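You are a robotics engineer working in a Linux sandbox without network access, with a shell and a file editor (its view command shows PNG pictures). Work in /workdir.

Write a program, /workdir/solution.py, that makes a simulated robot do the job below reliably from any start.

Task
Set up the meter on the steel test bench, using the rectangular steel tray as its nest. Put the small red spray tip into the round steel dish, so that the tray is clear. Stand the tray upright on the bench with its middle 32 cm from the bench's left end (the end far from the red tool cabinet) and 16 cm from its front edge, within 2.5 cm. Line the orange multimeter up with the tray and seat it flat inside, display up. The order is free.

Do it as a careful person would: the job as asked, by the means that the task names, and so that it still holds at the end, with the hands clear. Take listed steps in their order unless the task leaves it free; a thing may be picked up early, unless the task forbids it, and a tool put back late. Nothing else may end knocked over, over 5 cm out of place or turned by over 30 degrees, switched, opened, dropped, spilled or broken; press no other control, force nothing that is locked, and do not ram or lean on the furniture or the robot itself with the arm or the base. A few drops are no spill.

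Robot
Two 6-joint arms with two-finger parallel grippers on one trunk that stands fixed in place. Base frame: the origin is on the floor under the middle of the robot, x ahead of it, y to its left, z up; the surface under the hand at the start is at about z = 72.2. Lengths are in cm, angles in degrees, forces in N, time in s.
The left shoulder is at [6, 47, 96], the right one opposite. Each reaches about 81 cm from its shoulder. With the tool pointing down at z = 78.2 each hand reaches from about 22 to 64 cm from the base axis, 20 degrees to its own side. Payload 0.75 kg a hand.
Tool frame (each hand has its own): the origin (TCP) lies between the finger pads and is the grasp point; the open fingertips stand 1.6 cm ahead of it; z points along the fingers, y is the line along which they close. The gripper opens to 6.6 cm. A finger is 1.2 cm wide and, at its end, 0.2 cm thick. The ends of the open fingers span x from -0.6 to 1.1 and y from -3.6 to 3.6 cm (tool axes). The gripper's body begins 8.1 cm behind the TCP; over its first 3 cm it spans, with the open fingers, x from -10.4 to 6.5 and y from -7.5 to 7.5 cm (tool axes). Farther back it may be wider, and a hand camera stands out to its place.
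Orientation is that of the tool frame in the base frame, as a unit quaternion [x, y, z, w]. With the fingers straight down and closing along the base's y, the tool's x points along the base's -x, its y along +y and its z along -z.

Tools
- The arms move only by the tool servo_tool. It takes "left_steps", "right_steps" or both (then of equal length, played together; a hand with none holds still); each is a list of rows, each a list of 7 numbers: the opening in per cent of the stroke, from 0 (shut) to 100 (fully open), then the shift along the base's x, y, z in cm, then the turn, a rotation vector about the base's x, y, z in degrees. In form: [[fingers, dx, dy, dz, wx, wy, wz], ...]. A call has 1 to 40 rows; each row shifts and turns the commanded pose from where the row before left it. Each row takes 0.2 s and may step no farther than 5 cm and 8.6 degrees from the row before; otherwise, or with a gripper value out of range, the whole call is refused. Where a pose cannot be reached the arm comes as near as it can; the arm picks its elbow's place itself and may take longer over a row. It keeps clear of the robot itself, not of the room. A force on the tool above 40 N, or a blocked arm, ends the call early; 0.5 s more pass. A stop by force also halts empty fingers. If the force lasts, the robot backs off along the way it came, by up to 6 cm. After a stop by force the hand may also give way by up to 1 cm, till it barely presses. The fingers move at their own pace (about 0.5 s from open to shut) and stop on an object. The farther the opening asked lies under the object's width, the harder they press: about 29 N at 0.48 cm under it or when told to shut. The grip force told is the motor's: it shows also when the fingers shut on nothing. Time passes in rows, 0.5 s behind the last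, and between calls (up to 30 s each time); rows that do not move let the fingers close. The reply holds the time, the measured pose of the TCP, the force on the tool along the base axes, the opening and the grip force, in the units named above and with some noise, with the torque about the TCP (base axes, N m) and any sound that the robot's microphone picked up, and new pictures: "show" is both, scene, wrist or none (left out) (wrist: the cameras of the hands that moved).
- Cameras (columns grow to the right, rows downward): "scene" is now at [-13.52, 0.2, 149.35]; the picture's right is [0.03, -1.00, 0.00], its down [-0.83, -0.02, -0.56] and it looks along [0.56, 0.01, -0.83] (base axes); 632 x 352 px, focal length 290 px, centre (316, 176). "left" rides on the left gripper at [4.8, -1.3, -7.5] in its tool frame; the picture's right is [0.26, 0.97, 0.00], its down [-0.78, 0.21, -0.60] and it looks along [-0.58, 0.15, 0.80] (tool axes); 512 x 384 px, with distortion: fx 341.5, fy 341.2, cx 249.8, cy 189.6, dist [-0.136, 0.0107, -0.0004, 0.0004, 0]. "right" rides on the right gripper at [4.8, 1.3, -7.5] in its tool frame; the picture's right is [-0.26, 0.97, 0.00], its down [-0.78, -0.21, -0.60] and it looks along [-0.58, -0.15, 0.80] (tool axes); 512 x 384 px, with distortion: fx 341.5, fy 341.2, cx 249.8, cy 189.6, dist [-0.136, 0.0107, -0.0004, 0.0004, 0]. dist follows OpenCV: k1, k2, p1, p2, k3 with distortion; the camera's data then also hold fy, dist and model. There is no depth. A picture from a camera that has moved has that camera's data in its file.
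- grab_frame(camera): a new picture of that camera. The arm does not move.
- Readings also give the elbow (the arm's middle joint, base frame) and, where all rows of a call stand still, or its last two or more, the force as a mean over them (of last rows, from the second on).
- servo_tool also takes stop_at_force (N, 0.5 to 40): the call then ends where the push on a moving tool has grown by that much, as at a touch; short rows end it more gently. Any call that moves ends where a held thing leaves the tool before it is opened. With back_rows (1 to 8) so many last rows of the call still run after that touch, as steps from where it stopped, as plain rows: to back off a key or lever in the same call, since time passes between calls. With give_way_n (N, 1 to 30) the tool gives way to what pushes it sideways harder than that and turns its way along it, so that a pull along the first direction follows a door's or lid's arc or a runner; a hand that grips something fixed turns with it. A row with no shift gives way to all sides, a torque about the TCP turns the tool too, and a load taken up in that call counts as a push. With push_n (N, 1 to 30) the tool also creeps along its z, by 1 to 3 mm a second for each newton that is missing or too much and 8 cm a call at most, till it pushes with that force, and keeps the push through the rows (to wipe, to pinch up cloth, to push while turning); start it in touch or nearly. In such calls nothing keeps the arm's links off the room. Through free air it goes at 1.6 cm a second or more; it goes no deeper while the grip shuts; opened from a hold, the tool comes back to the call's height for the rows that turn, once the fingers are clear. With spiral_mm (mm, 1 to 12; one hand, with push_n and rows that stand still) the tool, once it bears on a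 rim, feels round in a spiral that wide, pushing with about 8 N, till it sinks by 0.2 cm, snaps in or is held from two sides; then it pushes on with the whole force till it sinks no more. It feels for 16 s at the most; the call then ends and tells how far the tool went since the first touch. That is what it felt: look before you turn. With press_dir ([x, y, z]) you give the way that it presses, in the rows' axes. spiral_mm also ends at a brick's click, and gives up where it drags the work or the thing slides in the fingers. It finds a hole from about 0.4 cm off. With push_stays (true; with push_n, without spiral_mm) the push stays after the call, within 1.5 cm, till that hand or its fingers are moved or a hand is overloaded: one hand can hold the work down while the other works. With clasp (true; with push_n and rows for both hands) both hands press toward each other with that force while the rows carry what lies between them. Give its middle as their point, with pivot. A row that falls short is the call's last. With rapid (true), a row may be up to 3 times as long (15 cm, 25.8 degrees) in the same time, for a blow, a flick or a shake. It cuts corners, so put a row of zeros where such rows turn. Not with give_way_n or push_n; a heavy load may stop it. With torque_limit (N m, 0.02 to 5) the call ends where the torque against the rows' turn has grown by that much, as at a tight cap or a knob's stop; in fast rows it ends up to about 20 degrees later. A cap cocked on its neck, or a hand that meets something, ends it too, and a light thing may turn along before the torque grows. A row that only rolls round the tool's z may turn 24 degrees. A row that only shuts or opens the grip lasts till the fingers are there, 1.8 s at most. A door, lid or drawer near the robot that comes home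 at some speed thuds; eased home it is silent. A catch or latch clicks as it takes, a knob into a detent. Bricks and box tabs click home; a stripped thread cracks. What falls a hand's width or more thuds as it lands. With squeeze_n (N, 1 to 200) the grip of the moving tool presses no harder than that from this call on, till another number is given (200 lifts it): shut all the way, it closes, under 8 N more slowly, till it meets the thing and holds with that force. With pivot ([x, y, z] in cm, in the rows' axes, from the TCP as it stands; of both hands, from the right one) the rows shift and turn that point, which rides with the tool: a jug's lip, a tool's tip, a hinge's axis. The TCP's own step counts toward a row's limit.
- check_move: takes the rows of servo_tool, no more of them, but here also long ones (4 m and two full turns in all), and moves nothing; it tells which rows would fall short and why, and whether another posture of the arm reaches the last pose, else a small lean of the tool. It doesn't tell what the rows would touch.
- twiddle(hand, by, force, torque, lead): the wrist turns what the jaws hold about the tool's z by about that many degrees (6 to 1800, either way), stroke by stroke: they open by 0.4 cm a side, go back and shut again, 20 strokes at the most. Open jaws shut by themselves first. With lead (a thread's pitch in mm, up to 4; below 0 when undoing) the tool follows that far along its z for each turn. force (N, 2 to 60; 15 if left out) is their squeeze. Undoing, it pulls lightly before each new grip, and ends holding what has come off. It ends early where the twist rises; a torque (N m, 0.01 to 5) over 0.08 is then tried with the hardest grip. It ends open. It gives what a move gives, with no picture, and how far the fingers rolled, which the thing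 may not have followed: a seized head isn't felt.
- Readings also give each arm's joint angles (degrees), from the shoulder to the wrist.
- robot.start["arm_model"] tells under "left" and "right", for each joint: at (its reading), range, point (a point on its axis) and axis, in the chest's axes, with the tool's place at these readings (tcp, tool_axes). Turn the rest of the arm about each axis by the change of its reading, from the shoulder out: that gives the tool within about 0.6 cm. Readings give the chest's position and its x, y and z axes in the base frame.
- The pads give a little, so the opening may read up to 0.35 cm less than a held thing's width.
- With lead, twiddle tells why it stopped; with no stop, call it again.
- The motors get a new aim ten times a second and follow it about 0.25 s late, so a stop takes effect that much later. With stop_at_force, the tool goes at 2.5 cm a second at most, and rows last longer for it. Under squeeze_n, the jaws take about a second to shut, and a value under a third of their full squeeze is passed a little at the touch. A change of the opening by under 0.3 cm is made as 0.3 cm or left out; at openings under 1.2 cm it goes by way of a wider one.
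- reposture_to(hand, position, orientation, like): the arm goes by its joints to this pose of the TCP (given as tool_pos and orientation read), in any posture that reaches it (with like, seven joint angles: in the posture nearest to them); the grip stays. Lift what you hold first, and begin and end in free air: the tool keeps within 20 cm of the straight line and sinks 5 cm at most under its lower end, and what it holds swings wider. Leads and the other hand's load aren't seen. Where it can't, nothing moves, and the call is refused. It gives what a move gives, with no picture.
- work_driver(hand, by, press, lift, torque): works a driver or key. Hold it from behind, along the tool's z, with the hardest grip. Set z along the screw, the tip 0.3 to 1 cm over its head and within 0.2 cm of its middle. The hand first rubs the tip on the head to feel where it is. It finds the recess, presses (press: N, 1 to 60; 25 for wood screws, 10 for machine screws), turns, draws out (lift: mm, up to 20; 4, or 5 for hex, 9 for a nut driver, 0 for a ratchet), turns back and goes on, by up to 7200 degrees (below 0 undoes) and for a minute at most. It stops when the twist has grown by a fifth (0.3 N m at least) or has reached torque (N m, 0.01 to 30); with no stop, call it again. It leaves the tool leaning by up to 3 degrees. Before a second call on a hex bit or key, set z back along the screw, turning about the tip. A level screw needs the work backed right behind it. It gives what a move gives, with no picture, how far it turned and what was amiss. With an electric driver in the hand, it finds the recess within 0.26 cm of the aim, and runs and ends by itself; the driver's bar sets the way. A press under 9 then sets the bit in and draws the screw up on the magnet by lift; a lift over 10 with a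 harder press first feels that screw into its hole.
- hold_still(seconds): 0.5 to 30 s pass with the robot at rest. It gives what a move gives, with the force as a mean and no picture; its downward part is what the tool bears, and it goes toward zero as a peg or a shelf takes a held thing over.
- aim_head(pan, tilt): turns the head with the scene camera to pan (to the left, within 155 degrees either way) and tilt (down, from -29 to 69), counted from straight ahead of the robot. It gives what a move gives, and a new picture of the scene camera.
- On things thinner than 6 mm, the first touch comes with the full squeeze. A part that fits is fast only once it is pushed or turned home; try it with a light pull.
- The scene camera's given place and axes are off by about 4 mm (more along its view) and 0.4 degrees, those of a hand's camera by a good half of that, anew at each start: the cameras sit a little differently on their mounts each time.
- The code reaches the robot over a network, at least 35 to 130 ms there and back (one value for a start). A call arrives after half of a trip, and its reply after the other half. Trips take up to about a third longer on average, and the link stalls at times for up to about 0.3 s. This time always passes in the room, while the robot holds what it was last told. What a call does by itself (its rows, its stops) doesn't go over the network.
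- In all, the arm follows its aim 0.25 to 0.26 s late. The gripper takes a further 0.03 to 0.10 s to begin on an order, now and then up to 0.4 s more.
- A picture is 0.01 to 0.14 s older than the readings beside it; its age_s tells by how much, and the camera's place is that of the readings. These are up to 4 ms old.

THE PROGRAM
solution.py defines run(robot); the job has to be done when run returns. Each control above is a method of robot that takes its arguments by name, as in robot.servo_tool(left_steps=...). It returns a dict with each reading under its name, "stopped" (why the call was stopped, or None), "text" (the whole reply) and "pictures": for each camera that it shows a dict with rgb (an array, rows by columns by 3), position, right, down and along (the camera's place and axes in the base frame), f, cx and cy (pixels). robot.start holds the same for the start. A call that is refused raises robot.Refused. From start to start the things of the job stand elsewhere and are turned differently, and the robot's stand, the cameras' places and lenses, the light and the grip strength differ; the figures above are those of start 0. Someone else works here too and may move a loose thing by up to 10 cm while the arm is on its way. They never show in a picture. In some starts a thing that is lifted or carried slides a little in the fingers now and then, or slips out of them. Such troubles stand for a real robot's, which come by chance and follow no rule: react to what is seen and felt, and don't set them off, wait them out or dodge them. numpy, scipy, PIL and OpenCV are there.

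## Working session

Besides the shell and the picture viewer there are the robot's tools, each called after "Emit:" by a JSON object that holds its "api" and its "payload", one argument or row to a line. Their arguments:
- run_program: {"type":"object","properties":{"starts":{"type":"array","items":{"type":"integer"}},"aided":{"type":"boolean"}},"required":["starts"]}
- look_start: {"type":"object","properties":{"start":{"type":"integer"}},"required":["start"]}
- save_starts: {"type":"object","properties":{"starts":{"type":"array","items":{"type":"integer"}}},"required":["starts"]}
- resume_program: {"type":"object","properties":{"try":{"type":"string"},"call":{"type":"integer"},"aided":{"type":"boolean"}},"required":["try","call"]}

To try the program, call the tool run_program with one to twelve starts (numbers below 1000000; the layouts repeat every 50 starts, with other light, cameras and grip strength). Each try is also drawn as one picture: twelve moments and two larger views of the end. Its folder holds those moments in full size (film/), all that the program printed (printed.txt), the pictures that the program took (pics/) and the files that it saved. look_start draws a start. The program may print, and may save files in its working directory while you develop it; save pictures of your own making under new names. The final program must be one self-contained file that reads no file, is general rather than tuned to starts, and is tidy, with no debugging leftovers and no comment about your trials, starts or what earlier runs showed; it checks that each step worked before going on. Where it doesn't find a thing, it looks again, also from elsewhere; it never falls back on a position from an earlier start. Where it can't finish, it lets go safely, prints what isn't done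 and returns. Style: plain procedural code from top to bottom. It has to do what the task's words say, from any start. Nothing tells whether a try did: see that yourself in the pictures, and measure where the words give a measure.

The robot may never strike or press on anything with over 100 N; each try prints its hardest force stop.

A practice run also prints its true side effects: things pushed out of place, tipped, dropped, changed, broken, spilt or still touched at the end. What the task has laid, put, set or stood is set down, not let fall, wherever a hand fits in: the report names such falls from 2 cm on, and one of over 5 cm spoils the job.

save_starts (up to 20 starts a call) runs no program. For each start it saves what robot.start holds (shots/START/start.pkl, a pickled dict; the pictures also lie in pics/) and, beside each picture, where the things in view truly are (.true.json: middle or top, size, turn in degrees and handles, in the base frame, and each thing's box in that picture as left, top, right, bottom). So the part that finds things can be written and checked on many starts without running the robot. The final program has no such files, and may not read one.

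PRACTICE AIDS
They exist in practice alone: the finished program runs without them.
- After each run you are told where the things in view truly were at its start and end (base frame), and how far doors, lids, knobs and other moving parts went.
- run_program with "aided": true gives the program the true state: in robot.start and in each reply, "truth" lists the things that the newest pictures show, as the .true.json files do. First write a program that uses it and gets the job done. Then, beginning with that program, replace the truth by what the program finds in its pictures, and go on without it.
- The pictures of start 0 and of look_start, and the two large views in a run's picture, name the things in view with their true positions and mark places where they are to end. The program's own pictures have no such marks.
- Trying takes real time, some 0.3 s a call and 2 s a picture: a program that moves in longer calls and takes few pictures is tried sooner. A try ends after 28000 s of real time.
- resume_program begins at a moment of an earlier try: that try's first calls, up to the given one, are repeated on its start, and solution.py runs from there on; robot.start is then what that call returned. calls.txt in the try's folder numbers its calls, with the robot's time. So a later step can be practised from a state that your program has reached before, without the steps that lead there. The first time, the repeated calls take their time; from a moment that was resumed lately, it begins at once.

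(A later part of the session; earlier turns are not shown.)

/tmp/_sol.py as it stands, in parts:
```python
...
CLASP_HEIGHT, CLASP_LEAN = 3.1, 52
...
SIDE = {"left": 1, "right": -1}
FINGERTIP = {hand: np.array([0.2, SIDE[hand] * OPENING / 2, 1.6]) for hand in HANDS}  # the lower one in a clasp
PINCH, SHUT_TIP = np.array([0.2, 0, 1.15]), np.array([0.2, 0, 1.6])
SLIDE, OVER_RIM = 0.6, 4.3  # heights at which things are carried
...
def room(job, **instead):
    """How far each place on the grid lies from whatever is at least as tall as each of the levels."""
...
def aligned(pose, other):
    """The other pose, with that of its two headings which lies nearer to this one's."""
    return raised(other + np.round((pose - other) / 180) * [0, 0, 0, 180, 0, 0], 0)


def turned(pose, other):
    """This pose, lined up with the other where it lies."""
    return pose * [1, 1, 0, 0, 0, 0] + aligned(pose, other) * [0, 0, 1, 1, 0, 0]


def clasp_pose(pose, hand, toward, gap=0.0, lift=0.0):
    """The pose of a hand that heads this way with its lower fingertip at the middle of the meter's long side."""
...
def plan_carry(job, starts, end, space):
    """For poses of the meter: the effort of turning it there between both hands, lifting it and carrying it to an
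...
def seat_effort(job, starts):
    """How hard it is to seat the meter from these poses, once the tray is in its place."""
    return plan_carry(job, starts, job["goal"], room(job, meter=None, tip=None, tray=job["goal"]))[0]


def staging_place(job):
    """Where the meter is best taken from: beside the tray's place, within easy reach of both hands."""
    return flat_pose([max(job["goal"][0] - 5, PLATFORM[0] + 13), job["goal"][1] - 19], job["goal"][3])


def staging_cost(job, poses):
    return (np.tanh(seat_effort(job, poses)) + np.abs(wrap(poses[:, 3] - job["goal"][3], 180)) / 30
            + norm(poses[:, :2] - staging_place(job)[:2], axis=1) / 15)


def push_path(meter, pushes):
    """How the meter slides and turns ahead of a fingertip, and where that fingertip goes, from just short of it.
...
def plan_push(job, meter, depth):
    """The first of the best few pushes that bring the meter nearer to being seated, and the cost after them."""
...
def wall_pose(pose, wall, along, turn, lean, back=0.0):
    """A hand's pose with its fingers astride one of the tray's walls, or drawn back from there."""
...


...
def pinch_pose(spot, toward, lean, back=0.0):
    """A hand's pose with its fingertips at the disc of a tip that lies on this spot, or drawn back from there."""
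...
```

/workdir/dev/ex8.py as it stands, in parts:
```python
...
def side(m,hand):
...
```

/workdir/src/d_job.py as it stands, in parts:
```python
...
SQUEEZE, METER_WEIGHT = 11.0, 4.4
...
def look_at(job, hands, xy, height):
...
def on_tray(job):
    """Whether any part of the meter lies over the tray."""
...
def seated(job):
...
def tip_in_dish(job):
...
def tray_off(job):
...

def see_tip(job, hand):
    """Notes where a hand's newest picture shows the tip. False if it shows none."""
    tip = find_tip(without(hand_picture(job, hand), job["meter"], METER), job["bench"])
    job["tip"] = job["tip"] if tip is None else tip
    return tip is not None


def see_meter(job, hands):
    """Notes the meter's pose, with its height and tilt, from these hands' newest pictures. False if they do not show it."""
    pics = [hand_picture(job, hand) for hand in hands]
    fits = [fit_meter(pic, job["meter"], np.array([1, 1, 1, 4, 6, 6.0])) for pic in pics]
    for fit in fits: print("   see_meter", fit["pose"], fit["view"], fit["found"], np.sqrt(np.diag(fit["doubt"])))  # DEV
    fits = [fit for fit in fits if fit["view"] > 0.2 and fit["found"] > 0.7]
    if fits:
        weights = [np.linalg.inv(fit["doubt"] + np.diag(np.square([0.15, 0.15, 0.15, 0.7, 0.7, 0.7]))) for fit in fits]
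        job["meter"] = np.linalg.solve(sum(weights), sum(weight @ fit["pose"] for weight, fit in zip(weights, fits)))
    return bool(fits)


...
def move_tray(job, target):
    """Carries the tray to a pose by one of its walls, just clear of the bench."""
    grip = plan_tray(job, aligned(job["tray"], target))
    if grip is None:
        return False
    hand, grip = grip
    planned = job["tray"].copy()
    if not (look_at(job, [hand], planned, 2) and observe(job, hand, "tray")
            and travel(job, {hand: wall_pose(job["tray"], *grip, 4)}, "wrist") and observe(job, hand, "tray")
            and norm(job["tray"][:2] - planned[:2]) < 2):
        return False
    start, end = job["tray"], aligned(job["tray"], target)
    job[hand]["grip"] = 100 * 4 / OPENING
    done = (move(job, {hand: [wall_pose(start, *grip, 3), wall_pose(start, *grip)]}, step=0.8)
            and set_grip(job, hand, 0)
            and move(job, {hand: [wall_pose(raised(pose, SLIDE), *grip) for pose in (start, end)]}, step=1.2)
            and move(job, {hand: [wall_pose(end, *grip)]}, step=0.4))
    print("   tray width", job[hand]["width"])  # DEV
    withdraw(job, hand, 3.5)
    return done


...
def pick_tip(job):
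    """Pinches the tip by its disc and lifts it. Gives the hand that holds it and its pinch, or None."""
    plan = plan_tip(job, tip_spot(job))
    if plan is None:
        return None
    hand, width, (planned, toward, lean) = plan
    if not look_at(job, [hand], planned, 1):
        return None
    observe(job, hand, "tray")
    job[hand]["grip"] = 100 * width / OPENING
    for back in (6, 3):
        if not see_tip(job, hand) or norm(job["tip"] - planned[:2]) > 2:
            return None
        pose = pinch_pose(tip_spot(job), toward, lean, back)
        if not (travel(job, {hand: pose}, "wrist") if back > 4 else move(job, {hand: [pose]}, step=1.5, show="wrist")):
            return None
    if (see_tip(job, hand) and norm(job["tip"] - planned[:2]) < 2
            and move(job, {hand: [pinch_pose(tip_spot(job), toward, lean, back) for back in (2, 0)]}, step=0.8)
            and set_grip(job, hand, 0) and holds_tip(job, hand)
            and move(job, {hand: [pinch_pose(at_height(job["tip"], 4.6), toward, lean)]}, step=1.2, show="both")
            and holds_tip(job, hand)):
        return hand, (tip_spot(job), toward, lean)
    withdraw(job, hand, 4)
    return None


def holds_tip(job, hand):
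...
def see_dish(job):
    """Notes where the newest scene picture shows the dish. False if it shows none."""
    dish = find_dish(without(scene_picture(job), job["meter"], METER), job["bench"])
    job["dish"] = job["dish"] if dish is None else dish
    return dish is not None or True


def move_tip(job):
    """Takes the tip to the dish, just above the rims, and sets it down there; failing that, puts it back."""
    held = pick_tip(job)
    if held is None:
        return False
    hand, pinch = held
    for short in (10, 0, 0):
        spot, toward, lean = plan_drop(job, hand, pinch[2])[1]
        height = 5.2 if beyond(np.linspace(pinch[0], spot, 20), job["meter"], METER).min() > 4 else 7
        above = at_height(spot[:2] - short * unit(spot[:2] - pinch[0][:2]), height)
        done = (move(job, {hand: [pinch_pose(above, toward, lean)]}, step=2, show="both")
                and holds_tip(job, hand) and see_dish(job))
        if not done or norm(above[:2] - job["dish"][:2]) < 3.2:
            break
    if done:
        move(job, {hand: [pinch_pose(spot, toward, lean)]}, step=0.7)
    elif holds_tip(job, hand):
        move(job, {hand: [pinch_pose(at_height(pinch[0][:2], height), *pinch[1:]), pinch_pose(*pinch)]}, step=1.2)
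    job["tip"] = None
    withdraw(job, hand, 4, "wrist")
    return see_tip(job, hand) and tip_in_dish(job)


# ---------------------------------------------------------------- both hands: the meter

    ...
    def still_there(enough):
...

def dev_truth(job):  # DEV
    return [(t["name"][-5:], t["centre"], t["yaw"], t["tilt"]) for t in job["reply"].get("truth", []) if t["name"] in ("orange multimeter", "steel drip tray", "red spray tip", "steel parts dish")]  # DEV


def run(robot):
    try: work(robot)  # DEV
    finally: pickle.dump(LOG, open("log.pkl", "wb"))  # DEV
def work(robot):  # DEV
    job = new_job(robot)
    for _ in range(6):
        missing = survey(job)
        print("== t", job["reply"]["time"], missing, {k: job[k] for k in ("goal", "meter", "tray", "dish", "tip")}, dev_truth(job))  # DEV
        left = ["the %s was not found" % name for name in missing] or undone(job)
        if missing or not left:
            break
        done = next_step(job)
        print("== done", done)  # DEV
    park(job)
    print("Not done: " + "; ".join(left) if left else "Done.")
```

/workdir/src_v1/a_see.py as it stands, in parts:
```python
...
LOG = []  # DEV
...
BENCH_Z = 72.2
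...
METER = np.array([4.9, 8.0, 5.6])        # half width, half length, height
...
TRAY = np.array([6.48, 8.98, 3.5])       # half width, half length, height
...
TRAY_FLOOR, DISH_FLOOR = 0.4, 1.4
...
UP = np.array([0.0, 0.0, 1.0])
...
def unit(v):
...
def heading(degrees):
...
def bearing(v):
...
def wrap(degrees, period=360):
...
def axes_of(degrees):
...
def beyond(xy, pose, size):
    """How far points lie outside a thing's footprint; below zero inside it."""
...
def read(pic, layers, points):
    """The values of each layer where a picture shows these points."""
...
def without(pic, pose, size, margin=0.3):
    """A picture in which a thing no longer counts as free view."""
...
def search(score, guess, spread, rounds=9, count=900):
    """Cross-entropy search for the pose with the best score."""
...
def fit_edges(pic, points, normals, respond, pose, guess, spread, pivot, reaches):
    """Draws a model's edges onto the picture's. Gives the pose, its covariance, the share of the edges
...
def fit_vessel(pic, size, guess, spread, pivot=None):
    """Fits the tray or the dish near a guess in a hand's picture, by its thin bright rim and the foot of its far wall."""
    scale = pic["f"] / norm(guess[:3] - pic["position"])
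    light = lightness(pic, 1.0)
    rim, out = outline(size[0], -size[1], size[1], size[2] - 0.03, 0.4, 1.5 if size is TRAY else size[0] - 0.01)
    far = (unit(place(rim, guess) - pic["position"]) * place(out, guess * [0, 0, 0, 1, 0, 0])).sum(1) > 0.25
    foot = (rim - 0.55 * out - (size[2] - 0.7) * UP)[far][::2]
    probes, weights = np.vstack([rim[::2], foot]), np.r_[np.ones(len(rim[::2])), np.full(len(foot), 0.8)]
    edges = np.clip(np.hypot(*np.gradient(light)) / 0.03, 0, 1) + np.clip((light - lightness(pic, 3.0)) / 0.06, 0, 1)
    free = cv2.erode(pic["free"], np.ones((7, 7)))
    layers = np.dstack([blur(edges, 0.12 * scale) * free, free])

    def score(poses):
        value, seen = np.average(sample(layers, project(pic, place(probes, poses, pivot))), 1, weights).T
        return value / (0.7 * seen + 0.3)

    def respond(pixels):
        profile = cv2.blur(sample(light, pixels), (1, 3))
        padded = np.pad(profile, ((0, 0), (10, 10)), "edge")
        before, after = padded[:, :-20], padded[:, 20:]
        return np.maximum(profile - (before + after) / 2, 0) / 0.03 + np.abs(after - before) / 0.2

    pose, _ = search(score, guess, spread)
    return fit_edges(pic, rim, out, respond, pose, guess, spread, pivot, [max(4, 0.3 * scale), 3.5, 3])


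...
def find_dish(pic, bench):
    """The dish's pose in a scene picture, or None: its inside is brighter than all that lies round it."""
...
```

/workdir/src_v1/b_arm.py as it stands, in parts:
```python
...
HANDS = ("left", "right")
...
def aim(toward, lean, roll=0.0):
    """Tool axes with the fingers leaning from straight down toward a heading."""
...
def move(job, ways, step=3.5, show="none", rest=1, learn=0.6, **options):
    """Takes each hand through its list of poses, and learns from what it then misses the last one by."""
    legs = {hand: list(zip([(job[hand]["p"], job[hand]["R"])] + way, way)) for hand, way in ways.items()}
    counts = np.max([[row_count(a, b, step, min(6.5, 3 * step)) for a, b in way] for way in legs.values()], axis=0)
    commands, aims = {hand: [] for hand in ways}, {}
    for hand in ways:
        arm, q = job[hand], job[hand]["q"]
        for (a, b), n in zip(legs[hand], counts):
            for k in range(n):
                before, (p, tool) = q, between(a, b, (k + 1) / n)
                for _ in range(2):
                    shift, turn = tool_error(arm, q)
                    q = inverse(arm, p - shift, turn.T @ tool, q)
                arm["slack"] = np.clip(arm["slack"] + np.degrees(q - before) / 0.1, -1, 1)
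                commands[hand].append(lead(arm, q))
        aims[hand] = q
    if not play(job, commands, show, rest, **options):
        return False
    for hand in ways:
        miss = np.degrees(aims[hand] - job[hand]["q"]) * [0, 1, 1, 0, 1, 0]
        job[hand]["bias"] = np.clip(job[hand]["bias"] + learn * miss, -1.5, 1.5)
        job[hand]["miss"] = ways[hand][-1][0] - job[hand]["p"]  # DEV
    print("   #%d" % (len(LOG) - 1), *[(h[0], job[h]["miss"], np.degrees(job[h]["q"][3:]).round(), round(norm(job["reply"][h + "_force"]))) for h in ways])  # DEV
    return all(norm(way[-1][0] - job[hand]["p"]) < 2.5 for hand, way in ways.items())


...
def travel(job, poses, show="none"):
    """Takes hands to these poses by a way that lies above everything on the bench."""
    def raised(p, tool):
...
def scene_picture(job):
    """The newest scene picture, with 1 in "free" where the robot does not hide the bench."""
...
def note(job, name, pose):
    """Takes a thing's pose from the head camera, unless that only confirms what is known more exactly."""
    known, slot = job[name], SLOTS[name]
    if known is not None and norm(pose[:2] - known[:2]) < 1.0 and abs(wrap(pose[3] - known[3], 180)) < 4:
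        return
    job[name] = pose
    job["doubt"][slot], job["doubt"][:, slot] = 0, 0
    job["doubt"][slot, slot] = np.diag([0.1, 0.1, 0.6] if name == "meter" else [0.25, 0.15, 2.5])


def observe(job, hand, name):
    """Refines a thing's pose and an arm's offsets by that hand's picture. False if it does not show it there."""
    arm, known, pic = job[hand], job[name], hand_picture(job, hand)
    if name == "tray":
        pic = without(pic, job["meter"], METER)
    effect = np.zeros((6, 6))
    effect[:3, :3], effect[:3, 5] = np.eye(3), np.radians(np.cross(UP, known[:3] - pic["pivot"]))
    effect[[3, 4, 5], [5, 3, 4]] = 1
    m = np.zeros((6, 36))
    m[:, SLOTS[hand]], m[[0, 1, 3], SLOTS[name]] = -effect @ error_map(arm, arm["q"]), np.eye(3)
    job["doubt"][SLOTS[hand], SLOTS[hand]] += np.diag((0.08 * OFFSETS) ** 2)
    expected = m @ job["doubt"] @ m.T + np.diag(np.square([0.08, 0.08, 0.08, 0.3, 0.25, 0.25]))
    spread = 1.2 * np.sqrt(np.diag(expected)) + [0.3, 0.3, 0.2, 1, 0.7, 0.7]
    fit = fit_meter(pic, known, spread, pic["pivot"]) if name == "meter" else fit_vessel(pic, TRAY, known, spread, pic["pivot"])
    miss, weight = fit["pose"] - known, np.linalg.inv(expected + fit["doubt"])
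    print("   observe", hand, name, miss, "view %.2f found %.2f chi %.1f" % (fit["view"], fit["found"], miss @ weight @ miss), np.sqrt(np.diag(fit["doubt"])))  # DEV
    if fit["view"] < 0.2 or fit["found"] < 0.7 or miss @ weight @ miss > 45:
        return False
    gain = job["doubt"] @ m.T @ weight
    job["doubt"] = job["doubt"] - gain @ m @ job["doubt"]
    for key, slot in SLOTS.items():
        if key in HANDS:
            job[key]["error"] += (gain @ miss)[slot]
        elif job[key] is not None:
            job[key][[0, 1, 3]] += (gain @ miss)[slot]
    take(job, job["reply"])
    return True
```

```bash
cd /workdir; python3 - <<'E'
s=open('src/d_job.py').read()
a=s.index('# ---------------------------------------------------------------- both hands'); b=s.index('def dev_truth(')
s=s[:a]+'''def push_meter(job, plan):
    """Slides and turns the meter on the bench with the shut fingers of one hand."""
    hand, tool, planned = plan["hand"], plan["tool"], job["meter"].copy()

    def way():
        return [(point - tool @ SHUT_TIP, tool) for point in push_path(job["meter"], plan["push"][None])[1][:, 0]]

    print("   push", plan["hand"], plan["push"], plan["cost"], plan["end"])  # DEV
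    if not (look_at(job, [hand], planned, 3) and still_there(job, [hand], "meter", planned)):
        return False
    job[hand]["grip"] = 0.0
    if not (travel(job, {hand: (way()[0][0] + 6 * UP, tool)}, "wrist") and still_there(job, [hand], "meter", planned)):
        return False
    done = move(job, {hand: way()[:1]}, step=1.2) and move(job, {hand: way()[1:]}, step=0.8, learn=0)
    back = job[hand]["p"] + 1.2 * heading((plan["end"] if done else planned)[3] + plan["push"][0])
    move(job, {hand: [(back, tool), (back + 6 * UP, tool)]}, step=1.5)
    return done


# ---------------------------------------------------------------- both hands: the meter

def between_fingertips(job):
    """The pose of the line from the left lower fingertip to the right one, and its length."""
    left, right = (job[hand]["p"] + job[hand]["R"] @ FINGERTIP[hand] for hand in HANDS)
    return np.r_[(left + right) / 2, bearing(right - left), 0, 0], norm(right - left)


def mark_hold(job, hold):
    """Notes how the meter lies between the fingertips. False if that is no safe hold."""
    line, hold["width"] = between_fingertips(job)
    hold["offset"] = (line - job["meter"]) * [1, 1, 1, 1, 0, 0]
    print("   hold", hold["offset"], "width %.2f" % hold["width"], job["meter"], dev_truth(job))  # DEV
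    return norm(hold["offset"][:3] - UP * CLASP_HEIGHT) < 1.8 and abs(hold["width"] - 2 * METER[0]) < 1.4


def clasp(job, hold):
    """Brings both lower fingertips against the meter, looking again on the way. False if it is not between them."""
    planned = job["meter"].copy()

    def poses(gap, lift):
        return {hand: clasp_pose(job["meter"], hand, hold[hand], gap, lift) for hand in HANDS}

    def go(gap, lift, **options):
        return move(job, {hand: [pose] for hand, pose in poses(gap, lift).items()}, **options)

    for hand in HANDS:
        job[hand]["touch"] = FINGERTIP[hand]
    if not (look_at(job, HANDS, planned, 3) and still_there(job, HANDS, "meter", planned, all)
            and travel(job, poses(3, 6), "wrist") and still_there(job, HANDS, "meter", planned)
            and go(1.5, 1.5, step=2, show="wrist") and still_there(job, HANDS, "meter", planned) and go(0.7, 0.2, step=1)):
        return False
    for hand in HANDS:
        job[hand]["push"] = SIDE[hand] * heading(between_fingertips(job)[0][3]) * SQUEEZE / 2
    return go(0, 0, step=0.4, learn=0) and mark_hold(job, hold)


def carry(job, hold, end, look=True):
    """Takes the clasped meter to a pose in short moves, keeping up the squeeze, and looks at how it then hangs.
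    False if the hold is lost."""
    start = raised(job["meter"], job["meter"][2] - BENCH_Z)
    count = int(max(norm(end[:3] - start[:3]) / 3.5, abs(end[3] - start[3]) / 12)) + 1
    for k, pose in enumerate(np.linspace(start, end, count + 1)[1:]):
        line, ways = pose + hold["offset"], {}
        for hand in HANDS:
            inward, tool = SIDE[hand] * heading(line[3]), aim(hold[hand], CLASP_LEAN, -90 * SIDE[hand])
            job[hand]["push"] = inward * SQUEEZE + UP * METER_WEIGHT / 2 * (pose[2] > BENCH_Z + TRAY_FLOOR)
            ways[hand] = [(line[:3] - inward * hold["width"] / 2 - tool @ FINGERTIP[hand], tool)]
        moved = move(job, ways, step=0.7, learn=0.5, show="wrist" if look and k == count - 1 else "none")
        line, width = between_fingertips(job)
        job["meter"][:4] = (pose + wrap(line - hold["offset"] - pose))[:4]
        print("   carry", job["meter"] - pose, "width %.2f" % width, dev_truth(job))  # DEV
        if not moved or abs(width - hold["width"]) > 0.7:
            return False
        hold["width"] = width
    return not look or see_meter(job, HANDS) and mark_hold(job, hold)


def unclasp(job):
    """Eases the squeeze and takes both hands out and up."""
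    outward = -heading(between_fingertips(job)[0][3])
    for hand in HANDS:
        job[hand]["push"], job[hand]["bias"] = np.zeros(3), np.zeros(6)
    for out, up, step in ((0.7, 0.3, 0.5), (2.5, 6, 1.8)):
        move(job, {hand: [(job[hand]["p"] + SIDE[hand] * out * outward + up * UP, job[hand]["R"])] for hand in HANDS},
             step=step, learn=0)


def line_up(job, hold, shift):
    """Brings the held meter over the tray, by what the hands' cameras show of both. False if the tray is not there."""
    for _ in range(4):
        if not carry(job, hold, raised(aligned(job["meter"], job["tray"]) + shift, OVER_RIM)):
            return False
        if not (any([observe(job, hand, "tray", 0.06) for hand in HANDS]) and see_meter(job, HANDS) and mark_hold(job, hold)):
            return False
        miss = job["meter"] - aligned(job["meter"], job["tray"]) - shift
        across, along = axes_of(job["tray"][3]) @ miss[:2]
        print("   line_up %.2f %.2f" % (across, along), miss)  # DEV
        if abs(across) < 0.5 and abs(along) < 0.3 and abs(miss[3]) < 2.5:
            break
    return True


def lower_in(job, hold):
    """Lowers the held meter into the tray. If it catches on the rim, lifts it and tries again toward its low side."""
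    shift = np.zeros(6)
    for _ in range(3):
        if not line_up(job, hold, shift):
            return False
        target, hanging = aligned(job["meter"], job["tray"]) + shift, job["meter"][4:].copy()
        if not carry(job, hold, raised(target, 2.4)):
            return False
        tilt = job["meter"][4:] - hanging
        print("   lower_in tilt", tilt)  # DEV
        if norm(tilt) < 4.5 and job["meter"][2] < BENCH_Z + 3.1:
            return carry(job, hold, raised(target, TRAY_FLOOR - 0.1))
        shift[:2] += 0.5 * unit(tilt[::-1] * [1, -1])
        if not carry(job, hold, raised(target, OVER_RIM), look=False):
            return False
    return False


def set_down(job, hold, pose):
    """Carries the held meter on to a free place on the bench and lowers it there."""
    return carry(job, hold, raised(pose, job["meter"][2] - BENCH_Z), look=False) and carry(job, hold, raised(pose, 0), look=False)


def carry_meter(job, into_tray):
    """Takes the meter between both hands into the tray, or out of it. One that will not go in is put back."""
    end = job["tray"] if into_tray else staging_place(job)
    effort, towards = plan_carry(job, job["meter"][None], end, room(job, meter=None, tip=None))
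    hold = {hand: towards[hand][0] for hand in HANDS}
    print("   carry_meter", effort, hold)  # DEV
    if effort[0] > 2:
        return False
    done = clasp(job, hold)
    if done:
        ready, home = turned(job["meter"], end), aligned(job["meter"], staging_place(job))
        if not on_tray(job):
            home = ready
            done = all(carry(job, hold, raised(pose, SLIDE), look=False) for pose in (job["meter"], ready))
        done = done and carry(job, hold, raised(ready, OVER_RIM))
        done = done and (lower_in(job, hold) if into_tray else set_down(job, hold, home))
        if not done and carry(job, hold, raised(job["meter"], job["meter"][2] - BENCH_Z)):
            set_down(job, hold, home)
    unclasp(job)
    return done


# ---------------------------------------------------------------- the job

def undone(job):
    checks = {"the tip is not in the dish": tip_in_dish(job), "the tray is not in its place": tray_off(job) < 1.8,
              "the meter is not seated in the tray": seated(job)}
    return [text for text, good in checks.items() if not good]


def next_step(job):
    """Does what is next to do, by how things now stand."""
    if on_tray(job):
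        return carry_meter(job, into_tray=tip_in_dish(job) and tray_off(job) < 1.8)
    if not tip_in_dish(job) and beyond(job["tip"], job["tray"], TRAY) > 0:
        return move_tip(job)
    effort = seat_effort(job, job["meter"][None])[0]
    if effort > 0.3:
        push, cost = plan_push(job, job["meter"], 2)
        if push is not None and (effort > 1 or cost < staging_cost(job, job["meter"][None])[0]):
            return push_meter(job, push)
    if tray_off(job) > 0.9 or abs(wrap(job["tray"][3] - job["goal"][3], 180)) > 8:
        return move_tray(job, job["goal"])
    if not tip_in_dish(job):
        return move_tip(job)
    return carry_meter(job, into_tray=True)


'''+s[b:]
s=s.replace('''def see_tip(job, hand):''','''def still_there(job, hands, name, planned, enough=any):
    """Whether these hands' newest pictures show a thing where it was when the step was planned."""
    return enough([observe(job, hand, name) for hand in hands]) and norm(job[name][:2] - planned[:2]) < 2


def see_tip(job, hand):''')
s=s.replace('''    if not (look_at(job, [hand], planned, 2) and observe(job, hand, "tray")
            and travel(job, {hand: wall_pose(job["tray"], *grip, 4)}, "wrist") and observe(job, hand, "tray")
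            and norm(job["tray"][:2] - planned[:2]) < 2):''','''    if not (look_at(job, [hand], planned, 2) and still_there(job, [hand], "tray", planned)
            and travel(job, {hand: wall_pose(job["tray"], *grip, 4)}, "wrist") and still_there(job, [hand], "tray", planned)):''')
s=s.replace('''    """Notes where the newest scene picture shows the dish. False if it shows none."""
    dish = find_dish(without(scene_picture(job), job["meter"], METER), job["bench"])
    job["dish"] = job["dish"] if dish is None else dish
    return dish is not None or True
''','''    """Notes where the newest scene picture shows the dish, unless the arm hides it."""
    dish = find_dish(without(scene_picture(job), job["meter"], METER), job["bench"])
    if dish is not None and norm(dish[:2] - job["dish"][:2]) < 12:
        job["dish"] = dish
''')
s=s.replace('''        done = (move(job, {hand: [pinch_pose(above, toward, lean)]}, step=2, show="both")
                and holds_tip(job, hand) and see_dish(job))
''','''        done = move(job, {hand: [pinch_pose(above, toward, lean)]}, step=2, show="scene") and holds_tip(job, hand)
        if done:
            see_dish(job)
''')
s=s.replace('step=1.2, show="both")\n            and holds_tip','step=1.2)\n            and holds_tip')
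s=s.replace('fit["view"] > 0.2 and fit["found"] > 0.7]','fit["view"] > 0.2 and fit["found"] > 0.65]')
s=s.replace('np.array([1, 1, 1, 4, 6, 6.0])','np.array([1, 1, 1, 4, 6, 8.0])')
s=s.replace('for _ in range(6):\n        missing','for _ in range(10):\n        missing')
s=s.replace('''    return [(t["name"][-5:], t["centre"], t["yaw"], t["tilt"]) for t in job["reply"].get("truth", []) if t["name"] in ("orange multimeter", "steel drip tray", "red spray tip", "steel parts dish")]  # DEV''',
'''    return " ".join("%s(%.1f %.1f %.1f %d %d)" % (t["name"].split()[-1][-5:], *t["centre"], t["yaw"], t["tilt"]) for t in job["reply"].get("truth", []) if t["name"] in ("orange multimeter", "steel drip tray", "red spray tip"))  # DEV''')
s=s.replace('''        print("== t", job["reply"]["time"], missing, {k: job[k] for k in ("goal", "meter", "tray", "dish", "tip")}, dev_truth(job))  # DEV''',
'''        print("== t", job["reply"]["time"], missing, *["%s %s" % (k, None if job[k] is None else job[k].round(1).tolist()) for k in ("goal", "meter", "tray", "dish", "tip")], dev_truth(job))  # DEV''')
s=s.replace('''    try: work(robot)  # DEV
    finally: pickle.dump(LOG, open("log.pkl", "wb"))  # DEV''','''    import contextlib  # DEV
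    with open("dev.txt", "w") as f, contextlib.redirect_stdout(f):  # DEV
        try: work(robot)  # DEV
        finally: pickle.dump(LOG, open("log.pkl", "wb"))  # DEV
    print([l.strip()[:9] for l in open("dev.txt") if l.startswith(("== done", "Stop"))], open("dev.txt").readlines()[-1])  # DEV''')
open('src/d_job.py','w').write(s)

s=open('src/b_arm.py').read()
s=s.replace('''    if known is not None and norm(pose[:2] - known[:2]) < 1.0 and abs(wrap(pose[3] - known[3], 180)) < 4:
        return
''','''    if name == "tray" and known is not None and norm(pose[:2] - known[:2]) < 1.0 and abs(wrap(pose[3] - known[3], 180)) < 4:
        job["doubt"][slot, slot] += np.diag([0.02, 0.02, 0.3])
        return
''')
s=s.replace('def observe(job, hand, name):','def observe(job, hand, name, least_view=0.2):').replace('if fit["view"] < 0.2 or fit["found"] < 0.7 or','if fit["view"] < least_view or fit["found"] < 0.7 or')
s=s.replace('''    print("   #%d" % (len(LOG) - 1), *[(h[0], job[h]["miss"], np.degrees(job[h]["q"][3:]).round(), round(norm(job["reply"][h + "_force"]))) for h in ways])  # DEV''',
'''    print("   #%d" % (len(LOG) - 1), *["%s %s %s F%d" % (h[0], job[h]["miss"], np.degrees(job[h]["q"][3:]).round(), norm(job["reply"][h + "_force"])) for h in ways])  # DEV''')
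open('src/b_arm.py','w').write(s)

s=open('src/a_see.py').read()
s=s.replace('''    pose, _ = search(score, guess, spread)
    return fit_edges(pic, rim, out, respond, pose, guess, spread, pivot, [max(4, 0.3 * scale), 3.5, 3])
''','''    fits = [fit_edges(pic, rim, out, respond, pose, guess, spread, pivot, [max(4, 0.3 * scale), 3.5, 3])
            for pose in (search(score, guess, spread)[0], guess)]
    return max(fits, key=lambda fit: fit["found"] - 0.02 * norm((fit["pose"] - guess) / spread) ** 2)
''')
open('src/a_see.py','w').write(s)
E
python3 dev/build.py; python3 dev/x5.py | awk 'NR%2==0' | cut -c1-200
```

```text
1322 lines
0 2 [32.  9.] (27 -7 5) r[90, -3, 20, 8] c0.43(27 -14 138) r[180, -6, 20, 5] c0.12(31 -17 97) seat 0.12 1.4s
1 2 [48.  6.] (39 -13 77) seat 0.24 0.0s
2 2 [33. 10.] (28 -9 38) r[180, 6, 0, 8] c0.00(32 -3 89) l[0, 0, 0, 8] c0.01(31 -10 89) seat 0.12 1.7s
3 2 [37. 10.] (38 -18 153) r[0, -6, 20, 8] c0.14(33 -14 90) seat 0.08 1.0s
4 2 [38.  6.] (32 -19 150) r[90, -3, 20, 8] c0.24(36 -13 103) seat 0.21 0.9s
5 2 [37.  4.] (31 -23 0) r[90, 3, -20, 8] c0.08(30 -15 47) r[0, 6, -20, 5] c0.06(34 -12 88) r[180, 0, 0, 5] c0.05(34 -17 88) seat 0.12 2.5s
6 2 [33.  5.] (32 -21 144) r[0, -6, 0, 8] c0.11(29 -14 93) seat 0.20 0.9s
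7 2 [37. 16.] (30 -3 16) r[180, 6, -20, 8] c0.40(37 0 78) l[0, 0, -20, 5] c0.06(34 -4 88) seat 0.13 2.0s
8 2 [37.  5.] (29 -13 91) r[0, 0, 0, 2] c0.05(29 -15 91) seat 0.13 0.8s
9 2 [41.  6.] (33 -17 128) r[0, -6, 0, 5] c0.02(32 -13 94) seat 0.13 0.9s
10 2 [33. 10.] (41 -8 89) r[270, 0, 0, 2] c0.00(44 -8 89) seat 0.10 1.0s
11 2 [36.  5.] (29 -17 154) r[0, -6, 20, 8] c0.14(35 -22 91) r[180, 0, 0, 5] c0.00(35 -17 91) seat 0.10 1.9s
13 2 [37. 11.] (31 -12 79) seat 0.08 0.0s
17 2 [33.  6.] (29 -13 4) r[270, 3, -20, 8] c0.45(30 -21 50) r[0, 3, -20, 8] c0.11(34 -15 89) seat 0.11 1.6s
19 2 [37.  5.] (33 -17 16) r[0, 6, -20, 8] c0.08(39 -14 79) seat 0.27 0.9s
20 2 [38.  5.] (32 -10 91) r[180, 0, 0, 5] c0.05(32 -15 91) seat 0.14 0.8s
22 2 [35. 14.] (31 -10 48) r[0, 6, -20, 5] c0.06(34 -6 89) seat 0.10 0.9s
26 2 [36.  5.] (33 -18 3) r[180, 6, -20, 8] c0.08(40 -16 66) r[270, 3, 0, 8] c0.06(33 -14 89) seat 0.13 1.9s
```

Emit:
{"api": "run_program", "payload": {
  "starts": [13,26],
  "aided": true
}}

```text
start 13: the program ran to its end; ended at 206 s after 74 calls; force stops 0; side effects: none; picture: runs/019_start13/film.png
truly, at the start (base frame, cm): red spray tip middle [40.2, 22.0, 74.0], turned -90.0 degrees; parts dish top [56.3, 4.3, 73.6], turned 105.0 degrees; steel drip tray middle [40.2, 22.0, 73.9], turned -90.0 degrees; the steel test bench top [42.0, 15.0, 72.2], turned -90.0 degrees; orange multimeter middle [31.0, -12.3, 75.0], turned 78.0 degrees; drip tray top [40.2, 22.0, 72.6], turned -90.0 degrees; steel parts dish middle [56.3, 4.3, 74.3], turned 105.0 degrees; brass hose nipple middle [27.0, -36.2, 73.9], turned -50.0 degrees; black spray gun middle [53.5, -23.7, 73.8], turned -80.0 degrees; brass hose union middle [44.2, -39.4,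 73.7], turned -110.0 degrees; black filter housing middle [70.2, -18.3, 76.6], turned -90.0 degrees
truly, at the end (base frame, cm): red spray tip middle [57.1, 4.6, 75.0], turned -50.0 degrees; parts dish top [56.3, 4.3, 73.6], turned 105.0 degrees; steel drip tray middle [38.3, 10.4, 73.9], turned -91.0 degrees; the steel test bench top [42.0, 15.0, 72.2], turned -90.0 degrees; orange multimeter middle [37.9, 10.5, 75.4], turned 88.0 degrees; motor shaft middle [32.8, -59.4, 83.5], turned to 0.0 degrees (shut 0.0, open 360.0); brass hose nipple middle [27.0, -36.2, 73.9], turned -50.0 degrees; brass hose union middle [44.2, -39.4, 73.7], turned -110.0 degrees
truly, parts that move: motor shaft turns from 0 (shut) to 360 (open) degrees: 0 at the start, 0 to 0 on the way, 0 at the end
['== done T', '== done T', '== done T', '== done F', '== done F', '== done F', '== done F', '== done F', '== done F', '== done F'] Not done: the tray is not in its place; the meter is not seated in the tray

start 26: the program ran to its end; ended at 164 s after 41 calls; force stops 0; side effects: none; picture: runs/019_start26/film.png
truly, at the start (base frame, cm): red spray tip middle [37.0, 13.3, 74.0], turned -90.0 degrees; parts dish top [57.0, -8.5, 73.6], turned -156.0 degrees; steel drip tray middle [37.0, 13.3, 73.9], turned -90.0 degrees; the steel test bench top [42.0, 10.0, 72.2], turned -90.0 degrees; orange multimeter middle [33.2, -18.1, 75.0], turned 3.0 degrees; drip tray top [37.0, 13.3, 72.6], turned -90.0 degrees; steel parts dish middle [57.0, -8.5, 74.3], turned -156.0 degrees; brass hose nipple middle [27.0, -41.2, 73.9], turned -50.0 degrees; black spray gun middle [50.3, -32.4, 73.8], turned -80.0 degrees
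truly, at the end (base frame, cm): red spray tip middle [37.0, 13.3, 74.0], turned -90.0 degrees; parts dish top [57.0, -8.5, 73.6], turned -156.0 degrees; steel drip tray middle [37.0, 13.3, 73.9], turned -90.0 degrees; the steel test bench top [42.0, 10.0, 72.2], turned -90.0 degrees; orange multimeter middle [37.9, -12.3, 75.0], turned 3.0 degrees; drip tray top [37.0, 13.3, 72.6], turned -90.0 degrees; brass hose nipple middle [27.0, -41.2, 73.9], turned -50.0 degrees; motor shaft middle [32.8, -64.4, 83.5], turned to 0.0 degrees (shut 0.0, open 360.0); brass hose union middle [41.0, -48.1, 73.7], turned -110.0 degrees; black spray gun middle [50.3, -32.4, 73.8], turned -80.0 degrees
truly, parts that move: motor shaft turns from 0 (shut) to 360 (open) degrees: 0 at the start, 0 to 0 on the way, 0 at the end
['== done F', '== done F', '== done F', '== done F', '== done F', '== done F', '== done F', '== done F', '== done F', '== done F'] Not done: the tip is not in the dish; the tray is not in its place; the meter is not seated in the tray
```

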